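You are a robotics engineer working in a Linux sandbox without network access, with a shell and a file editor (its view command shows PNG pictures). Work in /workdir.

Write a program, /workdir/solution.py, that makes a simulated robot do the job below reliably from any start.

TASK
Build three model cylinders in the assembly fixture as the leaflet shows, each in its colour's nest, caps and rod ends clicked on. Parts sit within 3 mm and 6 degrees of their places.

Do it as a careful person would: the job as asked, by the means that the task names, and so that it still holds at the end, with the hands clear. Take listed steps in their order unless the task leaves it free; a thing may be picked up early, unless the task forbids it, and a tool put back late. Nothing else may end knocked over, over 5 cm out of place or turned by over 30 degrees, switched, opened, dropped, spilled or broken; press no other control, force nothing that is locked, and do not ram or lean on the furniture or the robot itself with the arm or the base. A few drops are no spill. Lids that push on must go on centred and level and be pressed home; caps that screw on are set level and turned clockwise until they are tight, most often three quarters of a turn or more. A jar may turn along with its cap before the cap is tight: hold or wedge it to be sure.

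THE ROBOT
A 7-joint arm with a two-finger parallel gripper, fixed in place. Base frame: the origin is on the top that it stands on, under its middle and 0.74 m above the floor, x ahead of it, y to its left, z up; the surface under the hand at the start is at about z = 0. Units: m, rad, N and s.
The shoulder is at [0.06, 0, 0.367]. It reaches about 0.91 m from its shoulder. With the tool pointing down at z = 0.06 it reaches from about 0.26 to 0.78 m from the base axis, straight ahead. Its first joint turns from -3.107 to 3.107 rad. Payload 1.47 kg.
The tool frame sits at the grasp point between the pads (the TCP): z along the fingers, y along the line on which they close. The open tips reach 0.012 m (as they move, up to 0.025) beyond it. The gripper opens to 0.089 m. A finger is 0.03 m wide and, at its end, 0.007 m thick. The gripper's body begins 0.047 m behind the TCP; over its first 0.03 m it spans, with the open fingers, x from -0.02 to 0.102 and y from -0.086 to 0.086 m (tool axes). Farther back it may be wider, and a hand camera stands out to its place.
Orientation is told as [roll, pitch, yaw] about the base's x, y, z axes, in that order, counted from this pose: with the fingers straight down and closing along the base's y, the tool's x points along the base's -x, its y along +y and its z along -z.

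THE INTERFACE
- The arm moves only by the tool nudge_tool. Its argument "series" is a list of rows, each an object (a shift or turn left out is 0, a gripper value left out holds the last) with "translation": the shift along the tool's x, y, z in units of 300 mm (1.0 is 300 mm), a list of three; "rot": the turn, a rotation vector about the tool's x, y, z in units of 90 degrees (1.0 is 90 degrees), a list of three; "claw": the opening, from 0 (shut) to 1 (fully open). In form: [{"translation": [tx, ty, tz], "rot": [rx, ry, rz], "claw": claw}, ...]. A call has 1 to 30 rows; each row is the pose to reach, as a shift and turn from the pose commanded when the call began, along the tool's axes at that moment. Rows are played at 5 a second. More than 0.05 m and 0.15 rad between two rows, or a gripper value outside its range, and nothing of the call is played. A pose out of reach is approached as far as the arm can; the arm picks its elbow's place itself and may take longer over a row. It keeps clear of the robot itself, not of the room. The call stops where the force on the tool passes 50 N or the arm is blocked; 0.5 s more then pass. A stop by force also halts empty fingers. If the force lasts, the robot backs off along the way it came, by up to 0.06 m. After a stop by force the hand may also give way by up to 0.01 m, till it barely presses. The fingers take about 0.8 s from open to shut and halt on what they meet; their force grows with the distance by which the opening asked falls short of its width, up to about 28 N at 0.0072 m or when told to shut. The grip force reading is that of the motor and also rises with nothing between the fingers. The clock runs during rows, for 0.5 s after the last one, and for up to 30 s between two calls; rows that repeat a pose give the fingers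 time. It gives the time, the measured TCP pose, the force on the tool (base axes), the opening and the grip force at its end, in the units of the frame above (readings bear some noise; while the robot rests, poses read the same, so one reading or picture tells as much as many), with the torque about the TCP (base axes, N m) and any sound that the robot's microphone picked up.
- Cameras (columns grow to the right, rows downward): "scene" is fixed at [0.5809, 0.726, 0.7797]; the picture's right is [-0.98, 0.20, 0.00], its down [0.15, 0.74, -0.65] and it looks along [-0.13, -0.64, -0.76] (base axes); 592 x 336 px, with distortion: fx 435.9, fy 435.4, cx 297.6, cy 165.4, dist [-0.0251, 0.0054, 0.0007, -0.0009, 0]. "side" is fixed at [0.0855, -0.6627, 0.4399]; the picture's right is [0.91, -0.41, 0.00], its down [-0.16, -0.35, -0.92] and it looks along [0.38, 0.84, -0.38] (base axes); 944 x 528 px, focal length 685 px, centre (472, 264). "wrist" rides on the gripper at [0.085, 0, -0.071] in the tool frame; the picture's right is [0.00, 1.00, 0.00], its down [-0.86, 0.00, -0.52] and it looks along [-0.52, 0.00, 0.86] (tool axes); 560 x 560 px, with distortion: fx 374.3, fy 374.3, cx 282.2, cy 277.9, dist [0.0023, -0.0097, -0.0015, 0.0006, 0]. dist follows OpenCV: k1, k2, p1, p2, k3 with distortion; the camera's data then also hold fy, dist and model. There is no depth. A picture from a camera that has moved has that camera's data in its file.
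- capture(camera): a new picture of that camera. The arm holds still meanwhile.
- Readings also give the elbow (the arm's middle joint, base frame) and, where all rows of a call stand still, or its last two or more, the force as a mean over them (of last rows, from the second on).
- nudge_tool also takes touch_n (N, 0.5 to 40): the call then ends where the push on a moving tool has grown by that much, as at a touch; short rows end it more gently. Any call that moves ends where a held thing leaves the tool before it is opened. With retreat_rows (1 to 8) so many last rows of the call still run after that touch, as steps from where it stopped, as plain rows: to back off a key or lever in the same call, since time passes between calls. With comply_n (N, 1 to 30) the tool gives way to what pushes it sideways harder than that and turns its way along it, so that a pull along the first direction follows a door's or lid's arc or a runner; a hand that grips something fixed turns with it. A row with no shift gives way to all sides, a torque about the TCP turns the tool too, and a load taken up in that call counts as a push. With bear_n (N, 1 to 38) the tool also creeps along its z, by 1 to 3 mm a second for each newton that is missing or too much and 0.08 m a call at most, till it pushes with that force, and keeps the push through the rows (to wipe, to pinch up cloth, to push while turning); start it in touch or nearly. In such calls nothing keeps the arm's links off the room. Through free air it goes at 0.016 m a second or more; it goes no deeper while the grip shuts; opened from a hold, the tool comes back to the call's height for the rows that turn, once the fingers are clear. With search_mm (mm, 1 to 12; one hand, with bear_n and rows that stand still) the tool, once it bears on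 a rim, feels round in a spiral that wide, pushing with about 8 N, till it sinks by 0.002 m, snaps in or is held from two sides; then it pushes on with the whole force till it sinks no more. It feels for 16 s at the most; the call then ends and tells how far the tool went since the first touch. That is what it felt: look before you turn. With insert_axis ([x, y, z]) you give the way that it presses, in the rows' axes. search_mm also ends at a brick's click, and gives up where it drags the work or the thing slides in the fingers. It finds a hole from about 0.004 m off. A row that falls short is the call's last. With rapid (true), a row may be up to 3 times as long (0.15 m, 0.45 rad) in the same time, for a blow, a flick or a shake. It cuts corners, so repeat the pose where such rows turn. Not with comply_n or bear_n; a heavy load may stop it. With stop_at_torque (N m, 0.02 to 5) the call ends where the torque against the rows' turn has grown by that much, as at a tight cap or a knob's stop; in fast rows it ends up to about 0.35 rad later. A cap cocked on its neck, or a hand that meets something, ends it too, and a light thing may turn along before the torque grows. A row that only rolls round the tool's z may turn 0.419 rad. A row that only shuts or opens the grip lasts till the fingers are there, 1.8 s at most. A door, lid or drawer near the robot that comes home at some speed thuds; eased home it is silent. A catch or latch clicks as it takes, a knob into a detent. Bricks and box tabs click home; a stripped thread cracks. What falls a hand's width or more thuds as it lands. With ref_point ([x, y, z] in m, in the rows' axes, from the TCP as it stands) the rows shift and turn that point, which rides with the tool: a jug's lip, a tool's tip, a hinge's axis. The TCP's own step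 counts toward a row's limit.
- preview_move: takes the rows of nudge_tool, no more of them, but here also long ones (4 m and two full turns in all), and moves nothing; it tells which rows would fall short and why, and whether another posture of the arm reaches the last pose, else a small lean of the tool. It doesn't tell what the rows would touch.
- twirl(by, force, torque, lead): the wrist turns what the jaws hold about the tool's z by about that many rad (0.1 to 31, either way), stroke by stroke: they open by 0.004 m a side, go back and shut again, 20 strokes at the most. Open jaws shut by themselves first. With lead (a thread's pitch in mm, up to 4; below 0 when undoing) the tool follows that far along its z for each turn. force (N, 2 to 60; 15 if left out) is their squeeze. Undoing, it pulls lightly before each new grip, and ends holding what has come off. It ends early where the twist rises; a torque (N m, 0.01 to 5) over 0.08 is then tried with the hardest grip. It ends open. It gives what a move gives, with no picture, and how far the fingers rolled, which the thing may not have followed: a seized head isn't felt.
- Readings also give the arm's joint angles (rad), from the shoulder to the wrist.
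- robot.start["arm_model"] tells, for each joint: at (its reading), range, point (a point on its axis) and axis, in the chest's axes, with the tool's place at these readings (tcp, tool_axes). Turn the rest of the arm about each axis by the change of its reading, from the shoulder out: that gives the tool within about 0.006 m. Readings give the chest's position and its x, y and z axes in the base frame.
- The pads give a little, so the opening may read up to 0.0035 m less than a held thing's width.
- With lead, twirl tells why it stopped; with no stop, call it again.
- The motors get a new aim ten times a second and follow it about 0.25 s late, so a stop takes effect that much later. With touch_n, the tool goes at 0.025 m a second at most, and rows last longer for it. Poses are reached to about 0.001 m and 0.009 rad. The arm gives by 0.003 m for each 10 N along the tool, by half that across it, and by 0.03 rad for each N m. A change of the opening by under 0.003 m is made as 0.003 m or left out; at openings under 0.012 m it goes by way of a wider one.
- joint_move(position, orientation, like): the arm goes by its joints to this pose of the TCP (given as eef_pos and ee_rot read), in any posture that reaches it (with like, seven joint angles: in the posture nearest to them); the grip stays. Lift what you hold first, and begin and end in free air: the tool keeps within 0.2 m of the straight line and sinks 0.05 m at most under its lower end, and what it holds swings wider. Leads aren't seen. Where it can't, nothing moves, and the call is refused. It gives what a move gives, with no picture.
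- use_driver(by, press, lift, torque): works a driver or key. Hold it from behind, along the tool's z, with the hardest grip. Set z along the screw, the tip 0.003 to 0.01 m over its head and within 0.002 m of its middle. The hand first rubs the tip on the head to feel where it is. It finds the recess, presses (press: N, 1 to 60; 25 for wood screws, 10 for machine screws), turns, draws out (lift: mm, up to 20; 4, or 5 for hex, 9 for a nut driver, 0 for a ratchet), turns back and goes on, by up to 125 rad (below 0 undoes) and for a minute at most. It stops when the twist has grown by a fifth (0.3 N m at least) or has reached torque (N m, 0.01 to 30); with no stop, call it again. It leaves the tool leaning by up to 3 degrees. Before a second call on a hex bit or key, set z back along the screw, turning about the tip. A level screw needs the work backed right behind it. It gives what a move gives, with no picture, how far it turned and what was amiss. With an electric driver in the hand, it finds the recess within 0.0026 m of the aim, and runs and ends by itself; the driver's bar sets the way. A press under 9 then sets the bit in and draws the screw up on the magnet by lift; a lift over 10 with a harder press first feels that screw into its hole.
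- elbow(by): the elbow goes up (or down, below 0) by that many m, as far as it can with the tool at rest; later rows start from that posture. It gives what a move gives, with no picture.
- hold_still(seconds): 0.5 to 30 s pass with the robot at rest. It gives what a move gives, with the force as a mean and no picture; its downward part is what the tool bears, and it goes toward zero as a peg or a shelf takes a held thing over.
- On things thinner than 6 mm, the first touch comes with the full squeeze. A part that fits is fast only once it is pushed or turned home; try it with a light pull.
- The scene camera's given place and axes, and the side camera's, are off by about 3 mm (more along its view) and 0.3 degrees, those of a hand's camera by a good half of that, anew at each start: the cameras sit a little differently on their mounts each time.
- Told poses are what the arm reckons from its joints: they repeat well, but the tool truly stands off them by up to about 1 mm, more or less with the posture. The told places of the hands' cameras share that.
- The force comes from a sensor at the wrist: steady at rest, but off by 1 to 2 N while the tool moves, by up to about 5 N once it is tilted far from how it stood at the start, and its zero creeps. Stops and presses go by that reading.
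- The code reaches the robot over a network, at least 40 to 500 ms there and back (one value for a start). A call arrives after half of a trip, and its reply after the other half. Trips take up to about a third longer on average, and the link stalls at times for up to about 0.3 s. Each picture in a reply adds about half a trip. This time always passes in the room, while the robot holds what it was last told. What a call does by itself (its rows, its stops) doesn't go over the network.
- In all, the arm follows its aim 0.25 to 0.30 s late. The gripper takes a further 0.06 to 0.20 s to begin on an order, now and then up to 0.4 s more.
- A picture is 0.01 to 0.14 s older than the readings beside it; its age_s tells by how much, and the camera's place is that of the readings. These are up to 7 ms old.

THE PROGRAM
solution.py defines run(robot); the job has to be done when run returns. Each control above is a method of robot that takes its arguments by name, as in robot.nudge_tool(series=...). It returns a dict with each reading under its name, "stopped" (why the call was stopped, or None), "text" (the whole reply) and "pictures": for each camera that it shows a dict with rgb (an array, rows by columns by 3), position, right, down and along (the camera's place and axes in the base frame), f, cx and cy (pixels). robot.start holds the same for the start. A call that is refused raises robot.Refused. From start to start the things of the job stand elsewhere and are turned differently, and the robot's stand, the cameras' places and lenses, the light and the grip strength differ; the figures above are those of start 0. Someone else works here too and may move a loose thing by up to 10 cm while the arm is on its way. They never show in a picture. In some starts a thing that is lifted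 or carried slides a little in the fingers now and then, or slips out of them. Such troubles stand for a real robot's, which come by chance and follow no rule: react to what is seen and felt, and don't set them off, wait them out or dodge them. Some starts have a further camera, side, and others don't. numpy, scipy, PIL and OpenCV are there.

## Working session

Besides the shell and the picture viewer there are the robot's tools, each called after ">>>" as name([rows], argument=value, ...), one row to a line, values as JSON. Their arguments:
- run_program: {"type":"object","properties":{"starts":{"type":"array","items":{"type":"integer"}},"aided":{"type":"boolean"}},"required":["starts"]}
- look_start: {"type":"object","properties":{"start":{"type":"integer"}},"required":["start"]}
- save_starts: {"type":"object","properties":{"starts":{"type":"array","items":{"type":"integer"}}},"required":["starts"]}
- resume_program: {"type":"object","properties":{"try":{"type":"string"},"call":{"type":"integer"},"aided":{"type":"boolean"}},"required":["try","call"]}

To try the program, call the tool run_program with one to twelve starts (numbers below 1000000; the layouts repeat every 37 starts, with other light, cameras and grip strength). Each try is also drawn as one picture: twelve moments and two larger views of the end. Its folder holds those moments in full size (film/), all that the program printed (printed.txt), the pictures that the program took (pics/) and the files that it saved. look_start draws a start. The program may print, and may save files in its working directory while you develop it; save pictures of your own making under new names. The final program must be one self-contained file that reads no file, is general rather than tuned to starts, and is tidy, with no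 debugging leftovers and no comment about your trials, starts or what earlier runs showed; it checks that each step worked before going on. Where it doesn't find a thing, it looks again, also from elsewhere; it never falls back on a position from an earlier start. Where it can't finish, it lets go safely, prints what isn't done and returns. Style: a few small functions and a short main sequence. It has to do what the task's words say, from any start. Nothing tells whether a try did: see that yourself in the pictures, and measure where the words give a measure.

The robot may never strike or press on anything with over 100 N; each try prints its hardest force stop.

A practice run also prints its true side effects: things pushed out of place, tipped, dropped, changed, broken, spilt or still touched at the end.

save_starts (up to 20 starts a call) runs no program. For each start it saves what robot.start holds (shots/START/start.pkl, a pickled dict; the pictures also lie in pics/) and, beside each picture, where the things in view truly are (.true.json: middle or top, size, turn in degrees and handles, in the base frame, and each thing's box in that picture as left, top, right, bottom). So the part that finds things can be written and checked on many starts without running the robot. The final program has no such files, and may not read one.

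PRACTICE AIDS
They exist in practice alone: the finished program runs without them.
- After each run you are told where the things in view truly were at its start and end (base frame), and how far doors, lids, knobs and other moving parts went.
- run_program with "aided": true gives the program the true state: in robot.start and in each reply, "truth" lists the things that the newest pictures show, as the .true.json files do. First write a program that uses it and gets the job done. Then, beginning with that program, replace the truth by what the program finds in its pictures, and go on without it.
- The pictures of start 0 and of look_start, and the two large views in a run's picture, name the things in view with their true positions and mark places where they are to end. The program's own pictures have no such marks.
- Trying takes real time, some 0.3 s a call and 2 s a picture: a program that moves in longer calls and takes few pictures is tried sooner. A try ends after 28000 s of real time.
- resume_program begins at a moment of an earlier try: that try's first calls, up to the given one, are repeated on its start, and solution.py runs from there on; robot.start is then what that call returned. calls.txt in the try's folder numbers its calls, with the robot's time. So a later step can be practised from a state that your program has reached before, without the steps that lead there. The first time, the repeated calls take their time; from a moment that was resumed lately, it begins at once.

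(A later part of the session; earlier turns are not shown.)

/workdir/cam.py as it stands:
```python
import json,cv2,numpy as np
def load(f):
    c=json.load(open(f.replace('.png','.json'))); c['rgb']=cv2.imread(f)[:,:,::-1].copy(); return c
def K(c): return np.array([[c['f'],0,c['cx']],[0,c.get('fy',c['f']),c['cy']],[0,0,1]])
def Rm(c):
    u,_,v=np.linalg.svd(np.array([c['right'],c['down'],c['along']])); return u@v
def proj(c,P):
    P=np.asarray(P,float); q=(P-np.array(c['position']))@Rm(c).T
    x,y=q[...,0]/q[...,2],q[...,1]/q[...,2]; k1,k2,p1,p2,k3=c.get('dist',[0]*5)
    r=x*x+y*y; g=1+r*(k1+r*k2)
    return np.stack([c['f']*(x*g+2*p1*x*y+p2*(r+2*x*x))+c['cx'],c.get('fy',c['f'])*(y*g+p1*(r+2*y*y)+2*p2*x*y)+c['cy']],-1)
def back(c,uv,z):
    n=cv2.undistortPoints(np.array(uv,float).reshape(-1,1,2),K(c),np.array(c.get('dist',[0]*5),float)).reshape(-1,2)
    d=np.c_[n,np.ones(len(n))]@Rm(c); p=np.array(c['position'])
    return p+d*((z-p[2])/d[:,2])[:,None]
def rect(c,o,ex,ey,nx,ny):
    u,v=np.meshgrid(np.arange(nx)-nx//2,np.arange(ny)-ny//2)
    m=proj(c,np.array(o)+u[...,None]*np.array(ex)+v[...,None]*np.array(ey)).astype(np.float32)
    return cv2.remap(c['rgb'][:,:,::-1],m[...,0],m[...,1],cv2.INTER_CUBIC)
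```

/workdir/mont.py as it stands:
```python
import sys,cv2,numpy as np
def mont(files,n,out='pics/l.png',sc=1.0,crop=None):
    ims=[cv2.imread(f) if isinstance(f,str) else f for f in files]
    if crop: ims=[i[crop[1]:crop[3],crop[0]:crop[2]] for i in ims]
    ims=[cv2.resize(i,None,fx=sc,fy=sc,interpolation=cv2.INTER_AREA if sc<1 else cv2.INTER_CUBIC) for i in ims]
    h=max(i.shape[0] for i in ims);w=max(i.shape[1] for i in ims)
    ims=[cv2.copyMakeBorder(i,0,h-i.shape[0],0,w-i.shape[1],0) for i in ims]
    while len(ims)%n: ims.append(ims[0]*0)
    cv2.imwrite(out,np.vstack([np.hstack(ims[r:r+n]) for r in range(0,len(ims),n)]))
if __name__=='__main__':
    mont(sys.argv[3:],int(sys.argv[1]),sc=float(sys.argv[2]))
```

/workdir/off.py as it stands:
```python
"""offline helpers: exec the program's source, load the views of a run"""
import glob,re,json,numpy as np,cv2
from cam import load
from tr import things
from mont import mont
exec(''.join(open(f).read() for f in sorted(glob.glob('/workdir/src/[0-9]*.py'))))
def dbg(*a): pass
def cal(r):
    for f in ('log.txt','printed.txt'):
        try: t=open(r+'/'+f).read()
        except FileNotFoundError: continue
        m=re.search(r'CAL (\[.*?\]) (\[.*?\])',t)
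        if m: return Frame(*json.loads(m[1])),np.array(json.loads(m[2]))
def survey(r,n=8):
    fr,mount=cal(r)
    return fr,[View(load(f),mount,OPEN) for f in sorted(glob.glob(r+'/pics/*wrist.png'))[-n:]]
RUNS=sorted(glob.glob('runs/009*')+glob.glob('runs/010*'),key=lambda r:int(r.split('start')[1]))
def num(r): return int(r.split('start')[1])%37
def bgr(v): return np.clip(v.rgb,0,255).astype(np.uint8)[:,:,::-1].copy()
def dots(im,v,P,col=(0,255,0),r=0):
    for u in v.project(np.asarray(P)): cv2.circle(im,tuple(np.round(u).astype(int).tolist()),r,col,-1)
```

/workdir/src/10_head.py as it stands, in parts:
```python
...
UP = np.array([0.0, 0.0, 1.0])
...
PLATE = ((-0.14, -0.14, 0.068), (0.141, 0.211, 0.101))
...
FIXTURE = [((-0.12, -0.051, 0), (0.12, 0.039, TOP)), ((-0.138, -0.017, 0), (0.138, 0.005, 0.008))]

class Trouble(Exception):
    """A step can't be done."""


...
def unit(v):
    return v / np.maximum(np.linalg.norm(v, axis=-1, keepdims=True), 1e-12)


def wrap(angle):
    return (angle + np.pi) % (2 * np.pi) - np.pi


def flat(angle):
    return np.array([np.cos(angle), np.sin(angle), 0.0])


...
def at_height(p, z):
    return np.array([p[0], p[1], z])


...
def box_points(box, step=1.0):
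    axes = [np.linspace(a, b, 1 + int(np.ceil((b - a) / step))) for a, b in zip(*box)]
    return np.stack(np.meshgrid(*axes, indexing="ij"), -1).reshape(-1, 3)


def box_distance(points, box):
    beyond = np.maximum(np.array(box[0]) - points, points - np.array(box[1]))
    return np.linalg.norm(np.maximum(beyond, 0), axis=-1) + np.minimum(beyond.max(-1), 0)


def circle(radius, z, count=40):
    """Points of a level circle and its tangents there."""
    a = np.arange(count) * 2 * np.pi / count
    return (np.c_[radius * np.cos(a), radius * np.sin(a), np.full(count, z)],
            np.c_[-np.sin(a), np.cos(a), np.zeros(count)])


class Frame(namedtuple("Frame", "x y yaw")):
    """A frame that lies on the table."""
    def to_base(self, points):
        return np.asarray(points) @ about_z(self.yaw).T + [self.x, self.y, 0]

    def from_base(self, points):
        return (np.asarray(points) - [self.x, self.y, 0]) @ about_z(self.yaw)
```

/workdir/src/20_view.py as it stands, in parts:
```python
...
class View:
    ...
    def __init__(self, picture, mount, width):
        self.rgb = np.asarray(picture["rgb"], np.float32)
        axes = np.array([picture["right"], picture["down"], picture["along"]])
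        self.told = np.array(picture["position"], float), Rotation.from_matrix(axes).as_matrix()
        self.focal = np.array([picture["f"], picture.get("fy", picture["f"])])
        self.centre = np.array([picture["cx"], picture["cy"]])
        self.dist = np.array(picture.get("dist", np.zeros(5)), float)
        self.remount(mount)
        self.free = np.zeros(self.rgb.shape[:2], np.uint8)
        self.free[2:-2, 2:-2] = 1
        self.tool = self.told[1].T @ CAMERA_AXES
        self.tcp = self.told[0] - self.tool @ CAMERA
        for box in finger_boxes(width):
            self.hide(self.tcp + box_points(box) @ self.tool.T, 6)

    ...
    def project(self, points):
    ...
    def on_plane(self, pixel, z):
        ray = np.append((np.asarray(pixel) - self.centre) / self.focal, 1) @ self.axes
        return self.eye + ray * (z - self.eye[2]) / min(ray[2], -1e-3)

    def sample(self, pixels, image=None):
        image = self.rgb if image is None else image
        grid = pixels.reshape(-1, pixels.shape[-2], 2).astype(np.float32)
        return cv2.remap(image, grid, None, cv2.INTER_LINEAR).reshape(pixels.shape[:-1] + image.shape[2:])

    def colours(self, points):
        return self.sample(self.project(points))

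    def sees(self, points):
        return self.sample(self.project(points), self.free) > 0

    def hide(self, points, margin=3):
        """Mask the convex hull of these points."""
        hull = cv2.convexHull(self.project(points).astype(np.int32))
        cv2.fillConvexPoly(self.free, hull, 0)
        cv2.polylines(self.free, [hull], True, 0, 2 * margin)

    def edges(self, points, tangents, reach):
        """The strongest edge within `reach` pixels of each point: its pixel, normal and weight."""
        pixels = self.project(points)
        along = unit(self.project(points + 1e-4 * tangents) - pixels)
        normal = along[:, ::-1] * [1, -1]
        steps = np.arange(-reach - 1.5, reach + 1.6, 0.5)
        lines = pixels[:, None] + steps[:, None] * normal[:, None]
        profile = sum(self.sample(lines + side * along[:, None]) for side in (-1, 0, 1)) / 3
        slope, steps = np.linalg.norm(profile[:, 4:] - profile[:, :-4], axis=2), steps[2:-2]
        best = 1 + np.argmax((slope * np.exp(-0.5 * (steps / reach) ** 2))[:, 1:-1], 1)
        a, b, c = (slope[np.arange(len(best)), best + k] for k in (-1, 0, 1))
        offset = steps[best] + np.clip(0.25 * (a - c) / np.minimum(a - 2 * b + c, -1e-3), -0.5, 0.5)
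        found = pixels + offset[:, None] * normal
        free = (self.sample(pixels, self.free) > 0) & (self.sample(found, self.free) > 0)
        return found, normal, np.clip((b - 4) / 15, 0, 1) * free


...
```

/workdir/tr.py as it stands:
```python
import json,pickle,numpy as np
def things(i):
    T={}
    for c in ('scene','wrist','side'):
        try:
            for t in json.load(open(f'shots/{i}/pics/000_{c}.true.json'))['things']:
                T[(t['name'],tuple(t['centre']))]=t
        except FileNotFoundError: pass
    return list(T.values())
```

View /workdir/pics/l.png

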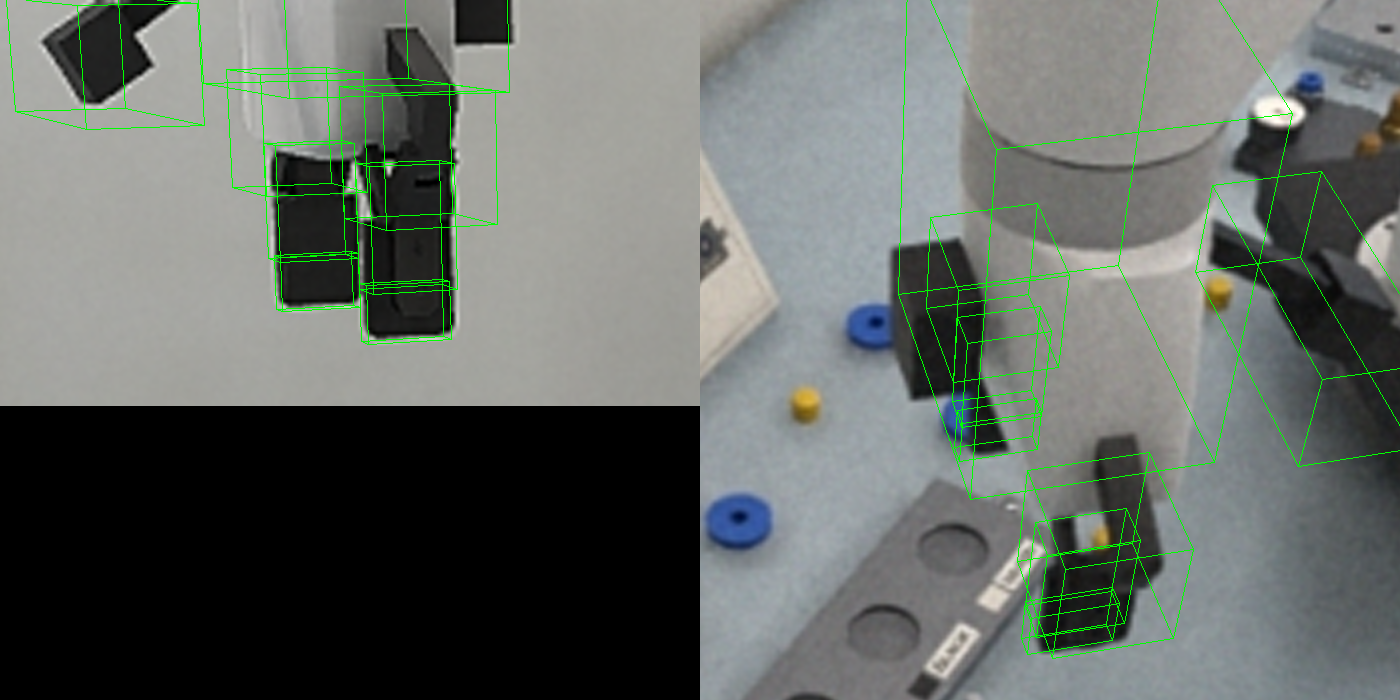

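```bash
cd /workdir
ls runs/007_start0/pics/*wrist.png | wc -l; python3 - <<'E'
import sys; sys.path.insert(0,'/workdir')
from off import *
F=sorted(glob.glob('runs/007_start0/pics/*wrist.png'))[1:]
mont(F[:24],6,sc=0.56)
E
```

```text
31
```

View /workdir/pics/l.png

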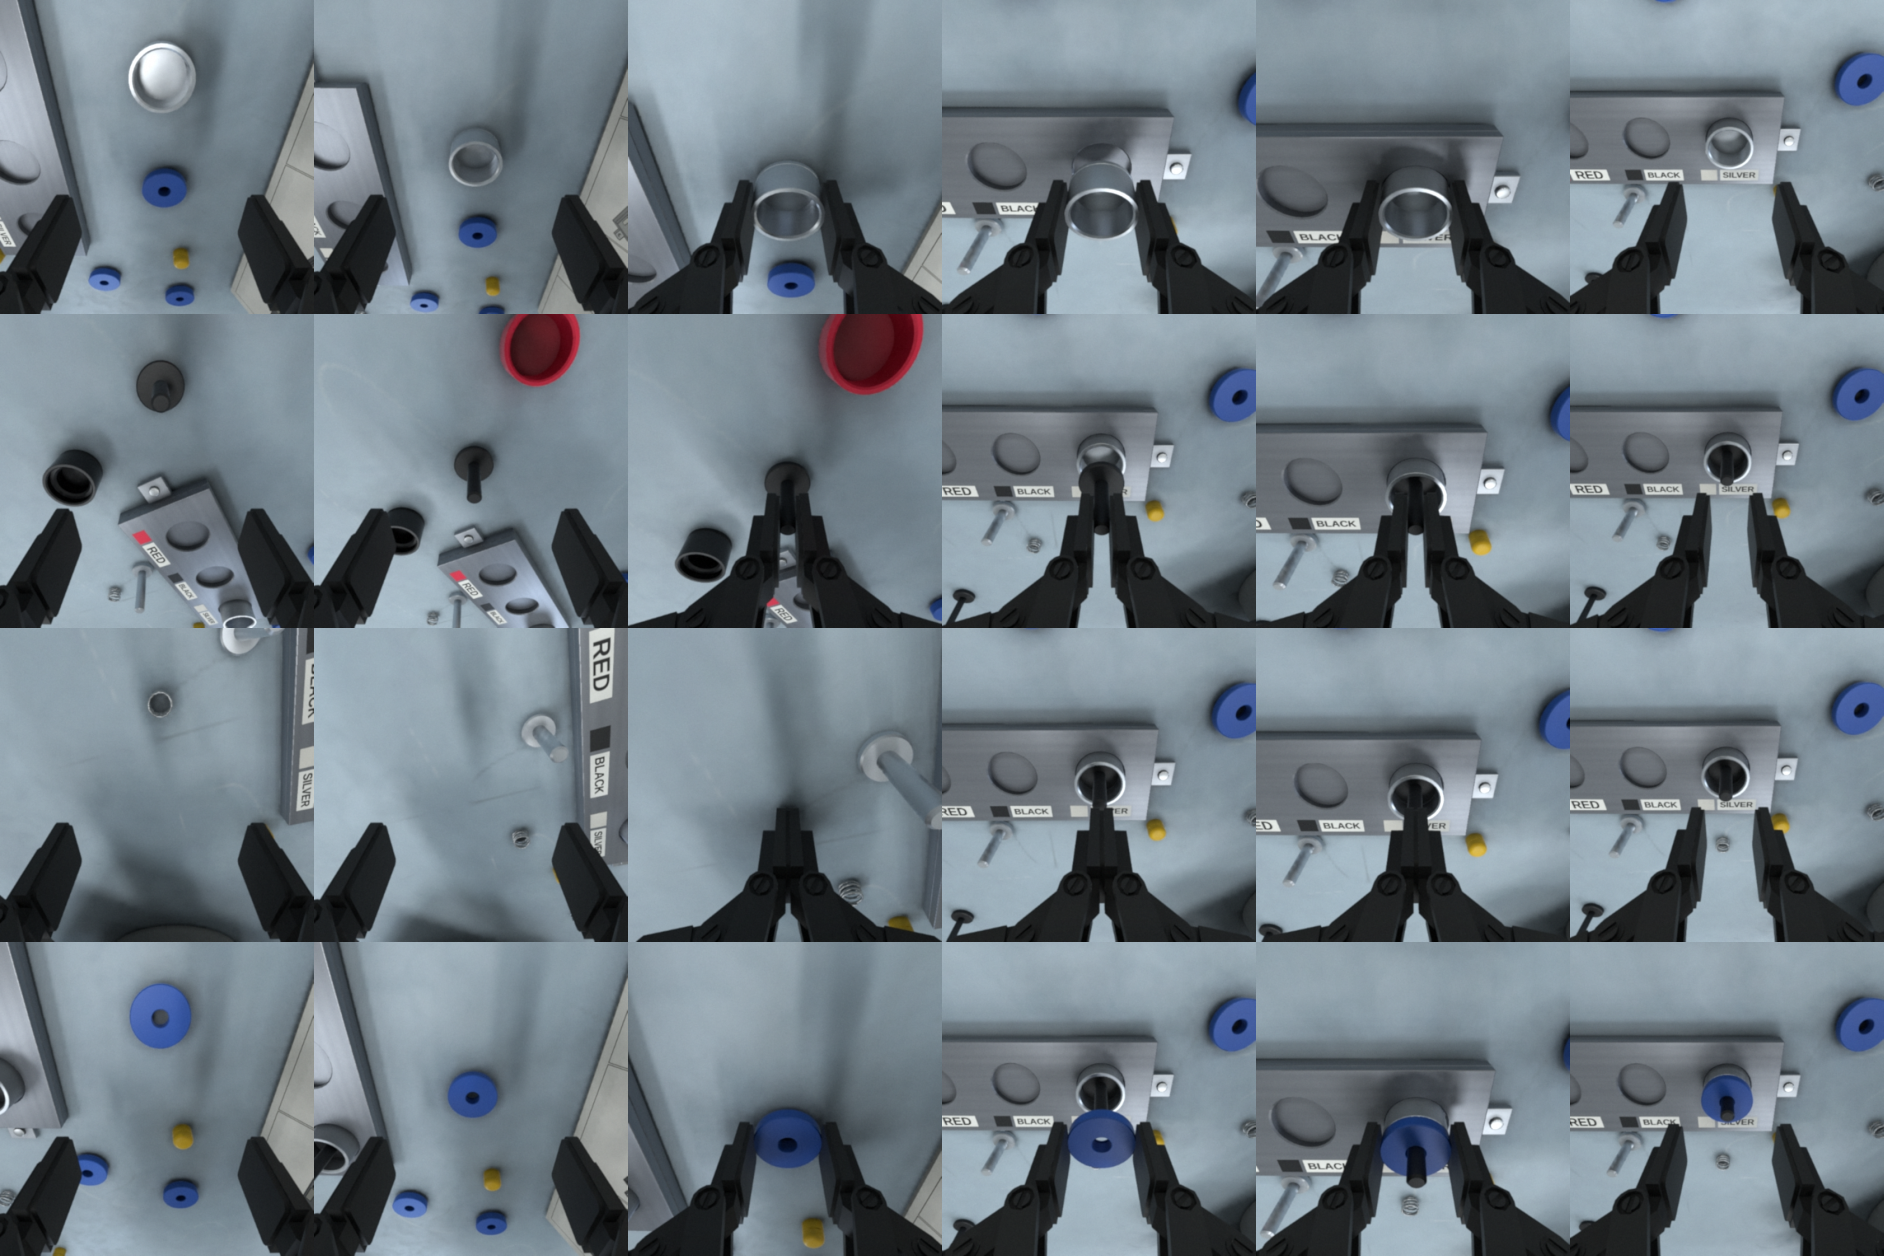

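```bash
cd /workdir && python3 - <<'E'
s=open('src/10_head.py').read()
s=s.replace('''

class Trouble(Exception):''','''
# The leaflet on its easel, in its own frame: origin under the middle of its lower edge.
LEAFLET = np.array([[x, y, z] for x in (-0.21, 0.21) for y, z in ((0, 0), (0.19, 0.265), (0.19, 0))])

# The parts. A solid is a list of (radius, bottom, top), its main body first.
# `grip` is where the fingers take it (width, lowest and highest point), `seat` its foot when built in.
Kind = namedtuple("Kind", "colour solid grip seat")
SHELL, ROD = [(0.02, 0, 0.025), (0.017, 0.025, 0.025)], (0.005, 0.006, 0.047)
KINDS = {
    "red housing": Kind("red", SHELL, (0.04, 0.010, 0.025), 0.009),
    "black housing": Kind("black", SHELL, (0.04, 0.010, 0.025), 0.009),
    "silver housing": Kind("silver", SHELL, (0.04, 0.010, 0.025), 0.009),
    "large piston": Kind("black", [(0.0165, 0, 0.006), ROD], (0.01, 0.028, 0.046), 0.013),
    "small piston": Kind("silver", [(0.0125, 0, 0.006), ROD], (0.01, 0.028, 0.046), 0.013),
    "spring": Kind("silver", [(0.008, 0, 0.011)], (0.016, 0.002, 0.011), 0.019),
    "cap": Kind("blue", [(0.02, 0.004, 0.011), (0.006, 0.011, 0.011)], (0.04, 0.005, 0.011), 0.031),
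    "rod end": Kind("yellow", [(0.009, 0, 0.015)], (0.018, 0.003, 0.015), 0.0525),
}
Part = namedtuple("Part", "name at score")


class Trouble(Exception):''')
open('src/10_head.py','w').write(s)
E
cat > src/40_parts.py <<'E'


def fit_leaflet(views, fixture):
    """The leaflet's frame: its paper is warmer in colour than the bench all along its border."""
    share = np.linspace(0.05, 0.95, 20)[:, None]
    left, top_left, _, right, top_right, _ = LEAFLET
    border = np.vstack([left + share * (right - left), left + share / 2 * (top_left - left),
                        right + share / 2 * (top_right - right)])
    inward = np.repeat([unit(top_left - left), [1, 0, 0], [-1, 0, 0]], len(share), 0)

    def contrast(place, gap):
        sides = fixture.to_base(Frame(*place).to_base(border + gap * np.array([inward, -inward])))
        total = 0
        for view in views:
            warmth = np.log(view.colours(sides) + 1) @ [1, 0, -1]
            total += np.sum(np.clip(warmth[0] - warmth[1], -0.12, 0.12) * view.sees(sides).all(0))
        return total

    place = np.array([0.0, 0.22, 0.0])
    for axis, reach, gap in ((1, 0.1, 0.01), (0, 0.2, 0.01), (2, 0.12, 0.005), (1, 0.015, 0.003), (0, 0.015, 0.003)):
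        tries = place + np.linspace(-reach, reach, 41)[:, None] * np.eye(3)[axis]
        place = max(tries, key=lambda p: contrast(p, gap))
    return Frame(*fixture.to_base(place)[:2], fixture.yaw + place[2])


# ---------------------------------------------------------------- finding parts

def outline(solid, eye):
    """The edges of a solid that show from `eye` (in the solid's frame), and their tangents."""
    pieces, distance, side = [], np.hypot(*eye[:2]), np.arctan2(eye[1], eye[0])
    for radius, bottom, top in solid:
        count = int(24 + 2000 * radius)
        pieces.append(circle(radius, top, count))
        if distance > radius and top > bottom:
            points, tangents = circle(radius, bottom, count)
            near = points[:, :2] @ eye[:2] > radius ** 2
            pieces.append((points[near], tangents[near]))
            rise = np.arange(bottom + 0.001, top, 0.002 * np.linalg.norm(eye) / distance)[:, None] * UP
            pieces += [(rise + radius * flat(side + sign * np.arccos(radius / distance)), UP + 0 * rise)
                       for sign in (-1, 1)]
    points, tangents = (np.vstack(column) for column in zip(*pieces))
    hidden = np.zeros(len(points), bool)
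    for radius, bottom, top in solid:
        for z in np.linspace(bottom, top, 12 * (top > bottom)):
            crossing = points + (eye - points) * (z - points[:, 2:]) / (eye[2] - points[:, 2:])
            hidden |= (z > points[:, 2] + 1e-4) & (np.hypot(*crossing.T[:2]) < radius - 3e-4)
    return points[~hidden], tangents[~hidden]


def fit_solid(view, solid, at, reaches=(4, 2.5)):
    """Shift an upright solid level till its outline fits the picture: its foot and a score up to 1."""
    at = np.array(at, float)
    for reach in reaches:
        points, tangents = outline(solid, view.eye - at)
        points = points + at
        found, normal, weight = view.edges(points, tangents, reach)
        pixels = view.project(points)
        slopes = np.stack([((view.project(points + 1e-4 * e) - pixels) * normal).sum(1) / 1e-4
                           for e in np.eye(3)[:2]], 1)
        misses, shift = ((found - pixels) * normal).sum(1), np.zeros(2)
        for scale in np.maximum(reach / 2.0 ** np.arange(5), 0.7):
            trust = weight / (1 + ((misses - slopes @ shift) / scale) ** 2)
            shift = np.linalg.solve(slopes.T * trust @ slopes + 1e3 * np.eye(2), slopes.T @ (trust * misses))
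        at[:2] += shift
    shown = max(view.sees(points).sum(), 0.7 * len(points))
    return at, np.sum(weight * (abs(misses - slopes @ shift) < 1.2)) / shown


def rings(view):
    """Yield (solid, foot) wherever the picture, redrawn as from straight above, shows a solid's top rim."""
    step = view.eye[2] / 330
    middle = view.on_plane(view.centre, 0.0)
    middle = view.eye + (middle - view.eye) * min(1.0, 2 * view.eye[2] / np.linalg.norm(middle - view.eye))
    x, y = np.meshgrid(*[np.arange(-320, 320) * step] * 2)
    pixels = view.project(np.dstack([middle[0] + x, middle[1] + y, 0 * x]))
    image = cv2.GaussianBlur(view.sample(pixels), (0, 0), 0.8)
    field = ((cv2.Sobel(image, -1, 1, 0) + 1j * cv2.Sobel(image, -1, 0, 1)) ** 2).sum(-1)
    field *= view.sample(pixels, view.free) / (abs(field) + 40 ** 2)
    for solid in {tuple(kind.solid) for kind in KINDS.values()}:
        radius, _, top = solid[0]
        gain = view.eye[2] / (view.eye[2] - top)
        size = int(radius * gain / step) + 3
        u, v = np.meshgrid(*[np.arange(-size, size + 1)] * 2)
        rim = np.exp(-(np.hypot(u, v) - radius * gain / step) ** 2)
        kernel = rim / rim.sum() * np.exp(2j * np.arctan2(v, u))
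        score = sum(cv2.filter2D(np.float32(f(field)), -1, f(kernel)) for f in (np.real, np.imag))
        peaks = (score > 0.22) & (score == cv2.dilate(score, np.ones((size, size))))
        for spot in np.c_[middle[0] + x[peaks], middle[1] + y[peaks]]:
            yield list(solid), at_height(view.eye[:2] + (spot - view.eye[:2]) / gain, 0.0)


def colour_of(view, solid, at):
    """The colour of a part's top, judged against the bench around it."""
    radius, _, top = solid[0]
    face = np.vstack([circle(share * radius, top)[0] for share in (0.6, 0.75, 0.9)]) + at
    around = np.vstack([circle(radius + gap, 0.0)[0] for gap in (0.008, 0.016, 0.024)]) + at
    if min(view.sees(face).mean(), view.sees(around).mean()) < 0.25:
        return None
    red, green, blue = np.divide(*(np.median(view.colours(p)[view.sees(p)], 0) + 5 for p in (face, around)))
    dbg("rgb", red, green, blue) if 0 else globals().__setitem__("RGB", (red, green, blue))
    if red > 1.8 * green:
        return "red"
    if red > 1.8 * blue:
        return "yellow"
    if blue > 1.35 * red:
        return "blue"
    return "black" if green < 0.58 else "silver"
E
cat > t5.py <<'E'
from off import *
import time,sys
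ims=[]
for r in RUNS:
    fr,V=survey(r); t=time.time(); L=fit_leaflet(V,fr); 
    T=[t_ for t_ in things(num(r)) if t_['name']=='leaflet']
    print(r,np.round(L,4),fr.from_base([L.x,L.y,0]).round(3),round(L.yaw-fr.yaw,3),round(time.time()-t,2),[(L.from_base(t_['centre']).round(3),round(wrap(np.radians(t_['yaw'])-L.yaw),3)) for t_ in T[:1]])
    v=V[2 if num(r)%2 else 4]; im=bgr(v); P=L.to_base(LEAFLET)
    for a,b in ((0,1),(0,2),(0,3),(3,4),(3,5)): dots(im,v,np.linspace(P[a],P[b],60),r=1)
    im[v.free==0]=im[v.free==0]//2+np.array([0,0,80],np.uint8)
    ims.append(im)
mont(ims,4,sc=0.8)
E
python3 t5.py
```

```text
runs/010_start0 [ 0.5895 -0.0319  3.9274] [0.005 0.217 0.   ] 0.0 0.3 []
runs/010_start2 [ 0.4462 -0.0416  3.1129] [0.002 0.219 0.   ] -0.024 0.29 [(array([-0.006,  0.094,  0.133]), np.float64(0.029))]
runs/009_start3 [0.4484 0.4391 0.0035] [-0.002  0.217  0.   ] 0.006 0.29 []
runs/010_start4 [ 0.4463 -0.0403  3.1171] [0.003 0.218 0.   ] -0.024 0.34 [(array([-0.006,  0.096,  0.133]), np.float64(0.025))]
runs/010_start7 [ 0.639  -0.0183  3.9211] [-0.039  0.192  0.   ] -0.006 0.3 []
runs/009_start8 [0.4491 0.4388 0.0035] [-0.001  0.216  0.   ] 0.006 0.25 []
runs/010_start10 [ 0.6619 -0.0287  3.9234] [0.002 0.216 0.   ] 0.0 0.33 []
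runs/009_start11 [ 0.4481 -0.4394  3.134 ] [0.001 0.217 0.   ] -0.006 0.26 []
runs/010_start12 [ 0.5527 -0.1298  3.8845] [0.002 0.21  0.   ] -0.042 0.27 [(array([-0.   ,  0.101,  0.133]), np.float64(0.042))]
runs/010_start17 [ 0.5234 -0.0049  3.9546] [0.033 0.201 0.   ] 0.03 0.27 [(array([-0.008,  0.097,  0.133]), np.float64(0.007))]
runs/010_start18 [ 0.2706 -0.4346  3.1172] [0.079 0.211 0.   ] -0.024 0.27 []
runs/010_start19 [ 0.6175 -0.0438  3.887 ] [-0.054  0.194  0.   ] -0.042 0.27 [(array([-0.001,  0.094,  0.133]), np.float64(0.005))]
```

View /workdir/pics/l.png

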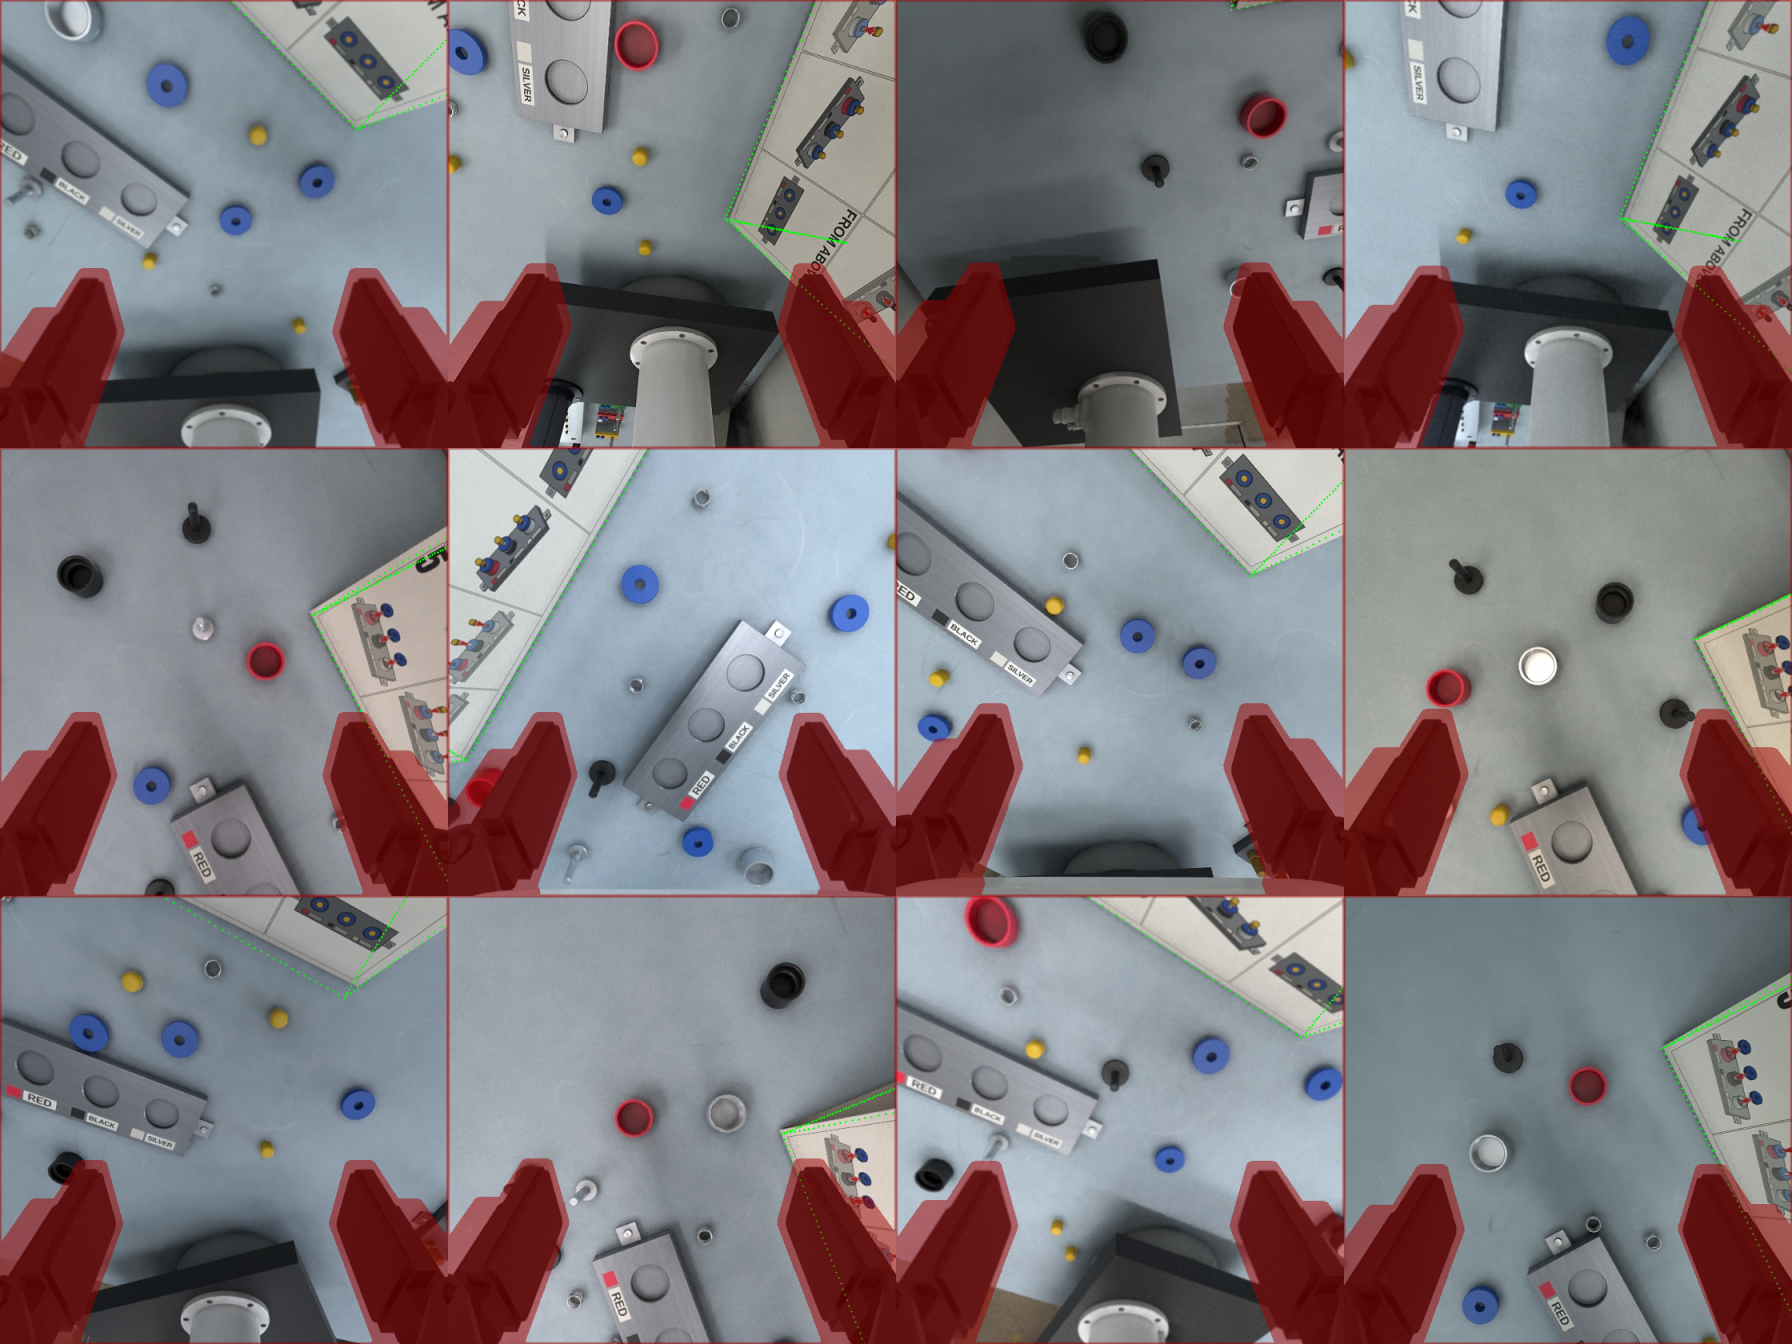

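```bash
cd /workdir && python3 - <<'E'
s=open('src/40_parts.py').read()
s=s.replace('''    for axis, reach, gap in ((1, 0.1, 0.01), (0, 0.2, 0.01), (2, 0.12, 0.005), (1, 0.015, 0.003), (0, 0.015, 0.003)):
        tries = place + np.linspace(-reach, reach, 41)[:, None] * np.eye(3)[axis]
        place = max(tries, key=lambda p: contrast(p, gap))
''','''    for share_of_range, gap in ((1.0, 0.01), (0.4, 0.004), (0.15, 0.002)):
        for sweep in ([0, 0.1, 0], [0.2, 0, 0], [0, 0, 0.12]):
            tries = place + np.outer(np.linspace(-1, 1, 41) * share_of_range, sweep)
            scores = np.array([contrast(p, gap) for p in tries])
            place = tries[scores >= scores.max() - 0.03 * np.ptp(scores)].mean(0)
''')
open('src/40_parts.py','w').write(s)
s=open('src/20_view.py').read()
s=s.replace("self.free[2:-2, 2:-2] = 1","self.free[2:-25, 2:-2] = 1")
open('src/20_view.py','w').write(s)
E
python3 t5.py
cat > t6.py <<'E'
from off import *
import time,sys,pickle
NM={'short spring':'spring','blue cap':'cap'}
rows=[]
for r in RUNS:
    fr,V=survey(r); L=fit_leaflet(V,fr)
    T=[(NM.get(t['name'],t['name']),np.array(t['centre'][:2])) for t in things(num(r)) if NM.get(t['name'],t['name']) in KINDS]
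    t0=time.time()
    for k,v in enumerate(V):
        v.hide(L.to_base(LEAFLET)); v.hide(box_points(PLATE))
        for solid,at in rings(v):
            q=fr.from_base(at)
            if abs(q[0])>0.52 or abs(q[1])>0.4 or min(box_distance(q,b) for b in FIXTURE)<solid[0][0]-0.004: continue
            at,sc=fit_solid(v,solid,at); RGB=None
            col=colour_of(v,solid,at); import off
            d,n=min((np.linalg.norm(p-at[:2]),n) for n,p in T)
            rows.append((num(r),k,solid[0][0],solid[0][2],sc,col,tuple(np.round(off.RGB,2)),n,d,KINDS[n].solid==solid and d<0.004,at,v.project(at)))
    print(r,len(T),round((time.time()-t0)/8,2))
pickle.dump(rows,open('/tmp/rows.pkl','wb'))
E
python3 t6.py; python3 - <<'E'
import pickle,numpy as np
R=pickle.load(open('/tmp/rows.pkl','rb'))
for n in sorted({r[7] for r in R}):
    G=[r for r in R if r[9] and r[7]==n]; C=np.array([r[6] for r in G if r[5]])
    print(n,len(G),'score',np.percentile([r[4] for r in G],[0,5,25,50,100]).round(2),'d',np.percentile([r[8]*1e3 for r in G],[50,95]).round(1),{c:sum(r[5]==c for r in G) for c in {r[5] for r in G}},'g',np.percentile(C[:,1],[0,5,95,100]).round(2),'r/g',np.percentile(C[:,0]/C[:,1],[0,100]).round(2),'r/b',np.percentile(C[:,0]/C[:,2],[0,100]).round(2))
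B=sorted([r for r in R if not r[9] and r[8]>0.04],key=lambda r:-r[4])
print(len(R),len(B))
for r in B[:15]: print(r[:4],round(r[4],2),r[5],r[10].round(3),r[11].round())
E
```

```text
runs/010_start0 [ 0.5902 -0.0329  3.9174] [0.006 0.218 0.   ] -0.01 0.49 []
runs/010_start2 [ 0.4455 -0.0402  3.1408] [0.003 0.218 0.   ] 0.004 0.47 [(array([-0.005,  0.096,  0.133]), np.float64(0.001))]
runs/009_start3 [0.4499 0.4404 0.0088] [-0.     0.218  0.   ] 0.011 0.47 []
runs/010_start4 [ 0.4463 -0.0399  3.1375] [0.003 0.217 0.   ] -0.004 0.48 [(array([-0.004,  0.096,  0.133]), np.float64(0.004))]
runs/010_start7 [ 0.638  -0.0188  3.9239] [-0.038  0.192  0.   ] -0.003 0.48 []
runs/009_start8 [0.4506 0.4407 0.006 ] [0.    0.218 0.   ] 0.008 0.49 []
runs/010_start10 [ 0.6637 -0.0284  3.9194] [0.    0.218 0.   ] -0.004 0.49 []
runs/009_start11 [ 0.4488 -0.4402  3.1345] [-0.     0.217  0.   ] -0.006 0.48 []
runs/010_start12 [ 0.5494 -0.1403  3.9283] [0.011 0.215 0.   ] 0.002 0.48 [(array([-0.005,  0.096,  0.133]), np.float64(-0.001))]
runs/010_start17 [ 0.5241 -0.0049  3.9582] [0.032 0.201 0.   ] 0.034 0.49 [(array([-0.007,  0.096,  0.133]), np.float64(0.004))]
runs/010_start18 [ 0.2666 -0.4355  3.1205] [0.083 0.212 0.   ] -0.021 0.47 []
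runs/010_start19 [ 0.6159 -0.0449  3.8804] [-0.052  0.194  0.   ] -0.049 0.51 [(array([-0.004,  0.094,  0.133]), np.float64(0.012))]Traceback (most recent call last):
  File "/workdir/t6.py", line 17, in <module>
    rows.append((num(r),k,solid[0][0],solid[0][2],sc,col,tuple(np.round(off.RGB,2)),n,d,KINDS[n].solid==solid and d<0.004,at,v.project(at)))
                                                                        ^^^^^^^
AttributeError: module 'off' has no attribute 'RGB'
Traceback (most recent call last):
  File "<stdin>", line 2, in <module>
FileNotFoundError: [Errno 2] No such file or directory: '/tmp/rows.pkl'
```

```bash
cd /workdir && sed -i 's/^    dbg("rgb", red, green, blue) if 0 else globals/    globals/' src/40_parts.py && sed -i 's/at,sc=fit_solid(v,solid,at); RGB=None/at,sc=fit_solid(v,solid,at); import off; off.RGB=(0,0,0)/' t6.py && cat > t6b.py <<'E'
import pickle,numpy as np
R=pickle.load(open('/tmp/rows.pkl','rb'))
for n in sorted({r[7] for r in R}):
    G=[r for r in R if r[9] and r[7]==n]; C=np.array([r[6] for r in G if r[5]])
    print(n,len(G),'score',np.percentile([r[4] for r in G],[0,5,25,50,100]).round(2),'d',np.percentile([r[8]*1e3 for r in G],[50,95]).round(1),{c:sum(r[5]==c for r in G) for c in {r[5] for r in G}},'g',np.percentile(C[:,1],[0,5,95,100]).round(2),'r/g',np.percentile(C[:,0]/C[:,1],[0,100]).round(2),'r/b',np.percentile(C[:,0]/C[:,2],[0,100]).round(2))
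B=sorted([r for r in R if not r[9] and r[8]>0.04],key=lambda r:-r[4])
print(len(R),len(B))
for r in B[:15]: print(r[:4],round(r[4],2),r[5],r[10].round(3),r[11].round())
E
python3 t6.py; python3 t6b.py
```

```text
runs/010_start0 15 0.65
runs/010_start2 15 0.61
runs/009_start3 15 0.7
runs/010_start4 15 0.64
runs/010_start7 15 0.77
runs/009_start8 15 0.71
runs/010_start10 15 0.61
runs/009_start11 15 0.59
runs/010_start12 15 0.56
runs/010_start17 15 0.67
runs/010_start18 15 0.71
runs/010_start19 15 0.69
black housing 32 score [0.41 0.55 0.63 0.7  0.99] d [1.  2.4] {'black': 32} g [0.14 0.16 0.41 0.42] r/g [1.   1.17] r/b [1.   1.24]
cap 133 score [0.26 0.83 0.9  0.95 1.  ] d [0.9 2.1] {None: 1, 'blue': 132} g [0.54 0.56 0.69 0.74] r/g [0.61 0.85] r/b [0.34 0.57]
large piston 72 score [0.21 0.39 0.69 0.77 0.93] d [1. 3.] {'black': 70, None: 2} g [0.24 0.27 0.45 0.47] r/g [1.03 1.11] r/b [1.04 1.16]
red housing 25 score [0.84 0.91 0.95 0.96 1.  ] d [0.9 1.7] {'red': 25} g [0.17 0.18 0.45 0.47] r/g [1.87 4.71] r/b [1.8  3.55]
rod end 131 score [0.48 0.73 0.89 0.96 1.  ] d [1.2 2.4] {None: 1, 'yellow': 130} g [0.97 0.98 1.1  1.34] r/g [1.21 1.33] r/b [2.32 5.15]
silver housing 42 score [0.36 0.4  0.59 0.69 1.  ] d [1.1 2.8] {None: 2, 'silver': 40} g [0.67 0.69 1.59 1.72] r/g [1.03 1.08] r/b [1.01 1.13]
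small piston 44 score [0.33 0.45 0.53 0.63 0.88] d [1.1 2.4] {'silver': 44} g [0.81 0.83 1.57 1.66] r/g [1.02 1.08] r/b [0.99 1.12]
spring 108 score [0.26 0.38 0.49 0.57 0.96] d [1.5 2.9] {'black': 6, None: 5, 'silver': 97} g [0.56 0.58 0.76 0.84] r/g [0.99 1.08] r/b [1.   1.13]
7790 932
(10, 6, 0.008, 0.011) 0.72 black [ 0.138 -0.217  0.   ] [467. 213.]
(10, 6, 0.008, 0.011) 0.68 black [ 0.132 -0.21   0.   ] [459. 218.]
(0, 6, 0.008, 0.011) 0.68 black [ 0.069 -0.219  0.   ] [457. 240.]
(11, 6, 0.008, 0.011) 0.65 black [-0.056 -0.202  0.   ] [471. 208.]
(4, 6, 0.009, 0.015) 0.63 black [-0.049  0.206  0.   ] [152. 293.]
(12, 6, 0.008, 0.011) 0.62 silver [ 0.288 -0.038  0.   ] [ 97. 231.]
(8, 5, 0.008, 0.011) 0.62 black [0.956 0.202 0.   ] [497.  69.]
(3, 5, 0.008, 0.011) 0.6 black [0.95  0.194 0.   ] [500.  76.]
(4, 5, 0.008, 0.011) 0.59 black [-0.068  0.217  0.   ] [ 80. 235.]
(18, 7, 0.008, 0.011) 0.59 black [-0.163 -0.151  0.   ] [425. 363.]
(11, 6, 0.008, 0.011) 0.58 black [-0.069 -0.152  0.   ] [440. 239.]
(17, 5, 0.008, 0.011) 0.58 silver [ 0.035 -0.176  0.   ] [406. 293.]
(4, 6, 0.008, 0.011) 0.57 black [-0.05   0.205  0.   ] [152. 294.]
(8, 5, 0.009, 0.015) 0.56 black [0.951 0.203 0.   ] [493.  73.]
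(11, 6, 0.008, 0.011) 0.56 black [-0.055 -0.193  0.   ] [463. 213.]
```

```bash
cd /workdir && python3 - <<'E'
s=open('src/20_view.py').read()
old=s[s.index("        profile = sum("):s.index("        best = 1 +")]
new='''        left, middle, right = (self.sample(lines + side * along[:, None]) for side in (-1.5, 0, 1.5))
        profile, steps = (left + middle + right) / 3, steps[2:-2]
        slope = (np.linalg.norm(profile[:, 4:] - profile[:, :-4], axis=2)
                 - np.linalg.norm(left - right, axis=2)[:, 2:-2])
'''
s=s.replace(old,new).replace("np.clip((b - 4) / 15, 0, 1)","np.clip((b - 2) / 12, 0, 1)")
open('src/20_view.py','w').write(s)
s=open('src/40_parts.py').read()
old=s[s.index("def colour_of"):]
new='''def appearance(view, solid, at):
    """The colour of a part's top against the bench, and the share of plain bench around it."""
    radius, _, top = solid[0]
    lean = top / 2 * np.linalg.norm((view.eye - at)[:2]) / view.eye[2]
    face = np.vstack([circle(share * radius, top)[0] for share in (0.6, 0.75, 0.9)]) + at
    around = np.vstack([circle(radius + lean + gap, top / 2)[0] for gap in (0.004, 0.008, 0.012)]) + at
    face, around = (view.colours(p)[view.sees(p)] + 5 for p in (face, around))
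    if min(len(face), len(around)) < 40:
        return None, 0.0
    bench = np.median(around, 0)
    red, green, blue = np.median(face, 0) / bench
    globals().__setitem__("RGB", (red, green, blue, *bench))
    plain = np.mean(abs(np.log(around / bench)).max(1) < 0.2)
    if red > 1.6 * green:
        return "red", plain
    if red > 1.6 * blue:
        return "yellow", plain
    if blue > 1.4 * red:
        return "blue", plain
    return "black" if green < 0.52 else "silver", plain
'''
s=s.replace(old,new)
open('src/40_parts.py','w').write(s)
s=open('t6.py').read()
s=s.replace("col=colour_of(v,solid,at)","col,pl=appearance(v,solid,at)").replace("off.RGB=(0,0,0)","off.RGB=(0,)*6").replace("at,v.project(at))","at,v.project(at),pl,np.median(v.rgb[v.free>0][::20],0))")
open('t6.py','w').write(s)
E
cat > t6b.py <<'E'
import pickle,numpy as np
R=pickle.load(open('/tmp/rows.pkl','rb'))
for n in sorted({r[7] for r in R}):
    G=[r for r in R if r[9] and r[7]==n and r[5]]; C=np.array([r[6] for r in G])
    print(n,len(G),'score',np.percentile([r[4] for r in G],[0,5,25,50,100]).round(2),'plain',np.percentile([r[12] for r in G],[0,5,25,50]).round(2),'bench',np.percentile([r[6][4]/r[13][1] for r in G],[0,5,100]).round(2),'r/b',np.percentile([r[6][3]/r[6][5]*r[13][2]/r[13][0] for r in G],[0,100]).round(2))
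B=sorted([r for r in R if not r[9] and r[8]>0.04 and r[5]=='silver'],key=lambda r:-r[4]*r[12])
print(len(R),len(B))
for r in B[:15]: print(r[:4],round(r[4],2),r[5],r[10].round(3),r[11].round(),round(r[12],2),round(r[6][4]/r[13][1],2))
B=sorted([r for r in R if not r[9] and r[8]>0.04 and r[5] not in('silver',None) and r[2]>0.0085],key=lambda r:-r[4]*r[12])
for r in B[:8]: print(r[:4],round(r[4],2),r[5],r[10].round(3),r[11].round(),round(r[12],2),round(r[6][4]/r[13][1],2))
E
python3 t6.py >/dev/null; python3 t6b.py
```

```text
black housing 32 score [0.51 0.54 0.64 0.7  0.97] plain [0.77 0.83 0.91 0.95] bench [0.8  0.86 1.12] r/b [0.98 1.02]
cap 132 score [0.48 0.82 0.9  0.95 1.  ] plain [0.6  0.79 0.93 0.98] bench [0.74 0.85 1.39] r/b [0.95 1.04]
large piston 69 score [0.33 0.54 0.68 0.75 0.88] plain [0.73 0.84 0.92 0.93] bench [0.77 0.85 1.48] r/b [0.92 1.04]
red housing 25 score [0.86 0.89 0.93 0.97 1.  ] plain [0.64 0.7  0.89 0.95] bench [0.77 0.8  1.27] r/b [1.   1.06]
rod end 129 score [0.59 0.65 0.83 0.88 1.  ] plain [0.34 0.7  0.93 0.97] bench [0.52 0.8  1.21] r/b [0.97 1.04]
silver housing 40 score [0.41 0.45 0.57 0.69 0.98] plain [0.71 0.77 0.86 0.98] bench [0.85 0.86 1.25] r/b [0.93 1.03]
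small piston 44 score [0.35 0.39 0.5  0.63 0.82] plain [0.67 0.81 0.89 0.95] bench [0.77 0.91 1.29] r/b [0.95 1.04]
spring 100 score [0.35 0.42 0.51 0.61 0.91] plain [0.52 0.72 0.96 1.  ] bench [0.72 0.87 1.34] r/b [0.97 1.06]
7790 683
(17, 4, 0.009, 0.015) 0.48 silver [ 0.412 -0.193  0.   ] [494. 163.] 0.9 1.17
(0, 4, 0.008, 0.011) 0.39 silver [ 0.476 -0.216  0.   ] [493. 115.] 0.97 1.25
(7, 5, 0.008, 0.011) 0.55 silver [ 0.105 -0.246  0.   ] [420. 311.] 0.68 0.99
(19, 6, 0.008, 0.011) 0.41 silver [0.138 0.291 0.   ] [154. 351.] 0.92 1.01
(11, 5, 0.008, 0.011) 0.55 silver [-0.05  -0.197  0.   ] [409. 317.] 0.68 0.9
(19, 6, 0.02, 0.025) 0.36 silver [0.127 0.264 0.   ] [166. 346.] 1.0 1.0
(17, 4, 0.008, 0.011) 0.43 silver [0.298 0.086 0.   ] [199. 275.] 0.83 1.21
(19, 6, 0.009, 0.015) 0.38 silver [0.137 0.283 0.   ] [156. 350.] 0.94 1.01
(18, 5, 0.008, 0.011) 0.53 silver [-0.15  -0.199  0.   ] [457. 286.] 0.68 0.98
(10, 4, 0.008, 0.011) 0.4 silver [0.405 0.051 0.   ] [205. 290.] 0.89 1.09
(0, 4, 0.008, 0.011) 0.39 silver [0.334 0.049 0.   ] [210. 289.] 0.91 1.09
(2, 4, 0.008, 0.011) 0.39 silver [0.321 0.171 0.   ] [160. 164.] 0.9 1.14
(0, 5, 0.008, 0.011) 0.51 silver [ 0.069 -0.212  0.   ] [417. 304.] 0.66 0.98
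(19, 5, 0.008, 0.011) 0.52 silver [ 0.071 -0.283  0.   ] [447. 296.] 0.65 1.01
(12, 3, 0.008, 0.011) 0.36 silver [ 0.324 -0.083  0.   ] [367. 404.] 0.93 0.97
(7, 6, 0.009, 0.015) 0.45 black [0.145 0.295 0.   ] [ 73. 299.] 0.87 1.03
(18, 6, 0.02, 0.025) 0.41 black [0.245 0.151 0.   ] [224. 355.] 0.79 1.0
(7, 6, 0.009, 0.015) 0.37 black [0.139 0.288 0.   ] [ 81. 299.] 0.87 1.04
(10, 6, 0.009, 0.015) 0.53 black [ 0.1   -0.188  0.   ] [433. 239.] 0.61 1.0
(7, 5, 0.0165, 0.006) 0.52 black [ 0.096 -0.252  0.   ] [428. 313.] 0.58 0.99
(19, 6, 0.02, 0.025) 0.34 black [0.317 0.217 0.   ] [ 45. 294.] 0.85 1.03
(2, 5, 0.009, 0.015) 0.42 black [-0.062  0.251  0.   ] [ 53. 215.] 0.66 1.03
(10, 4, 0.009, 0.015) 0.38 black [ 0.102 -0.188  0.   ] [424. 487.] 0.71 0.95
```

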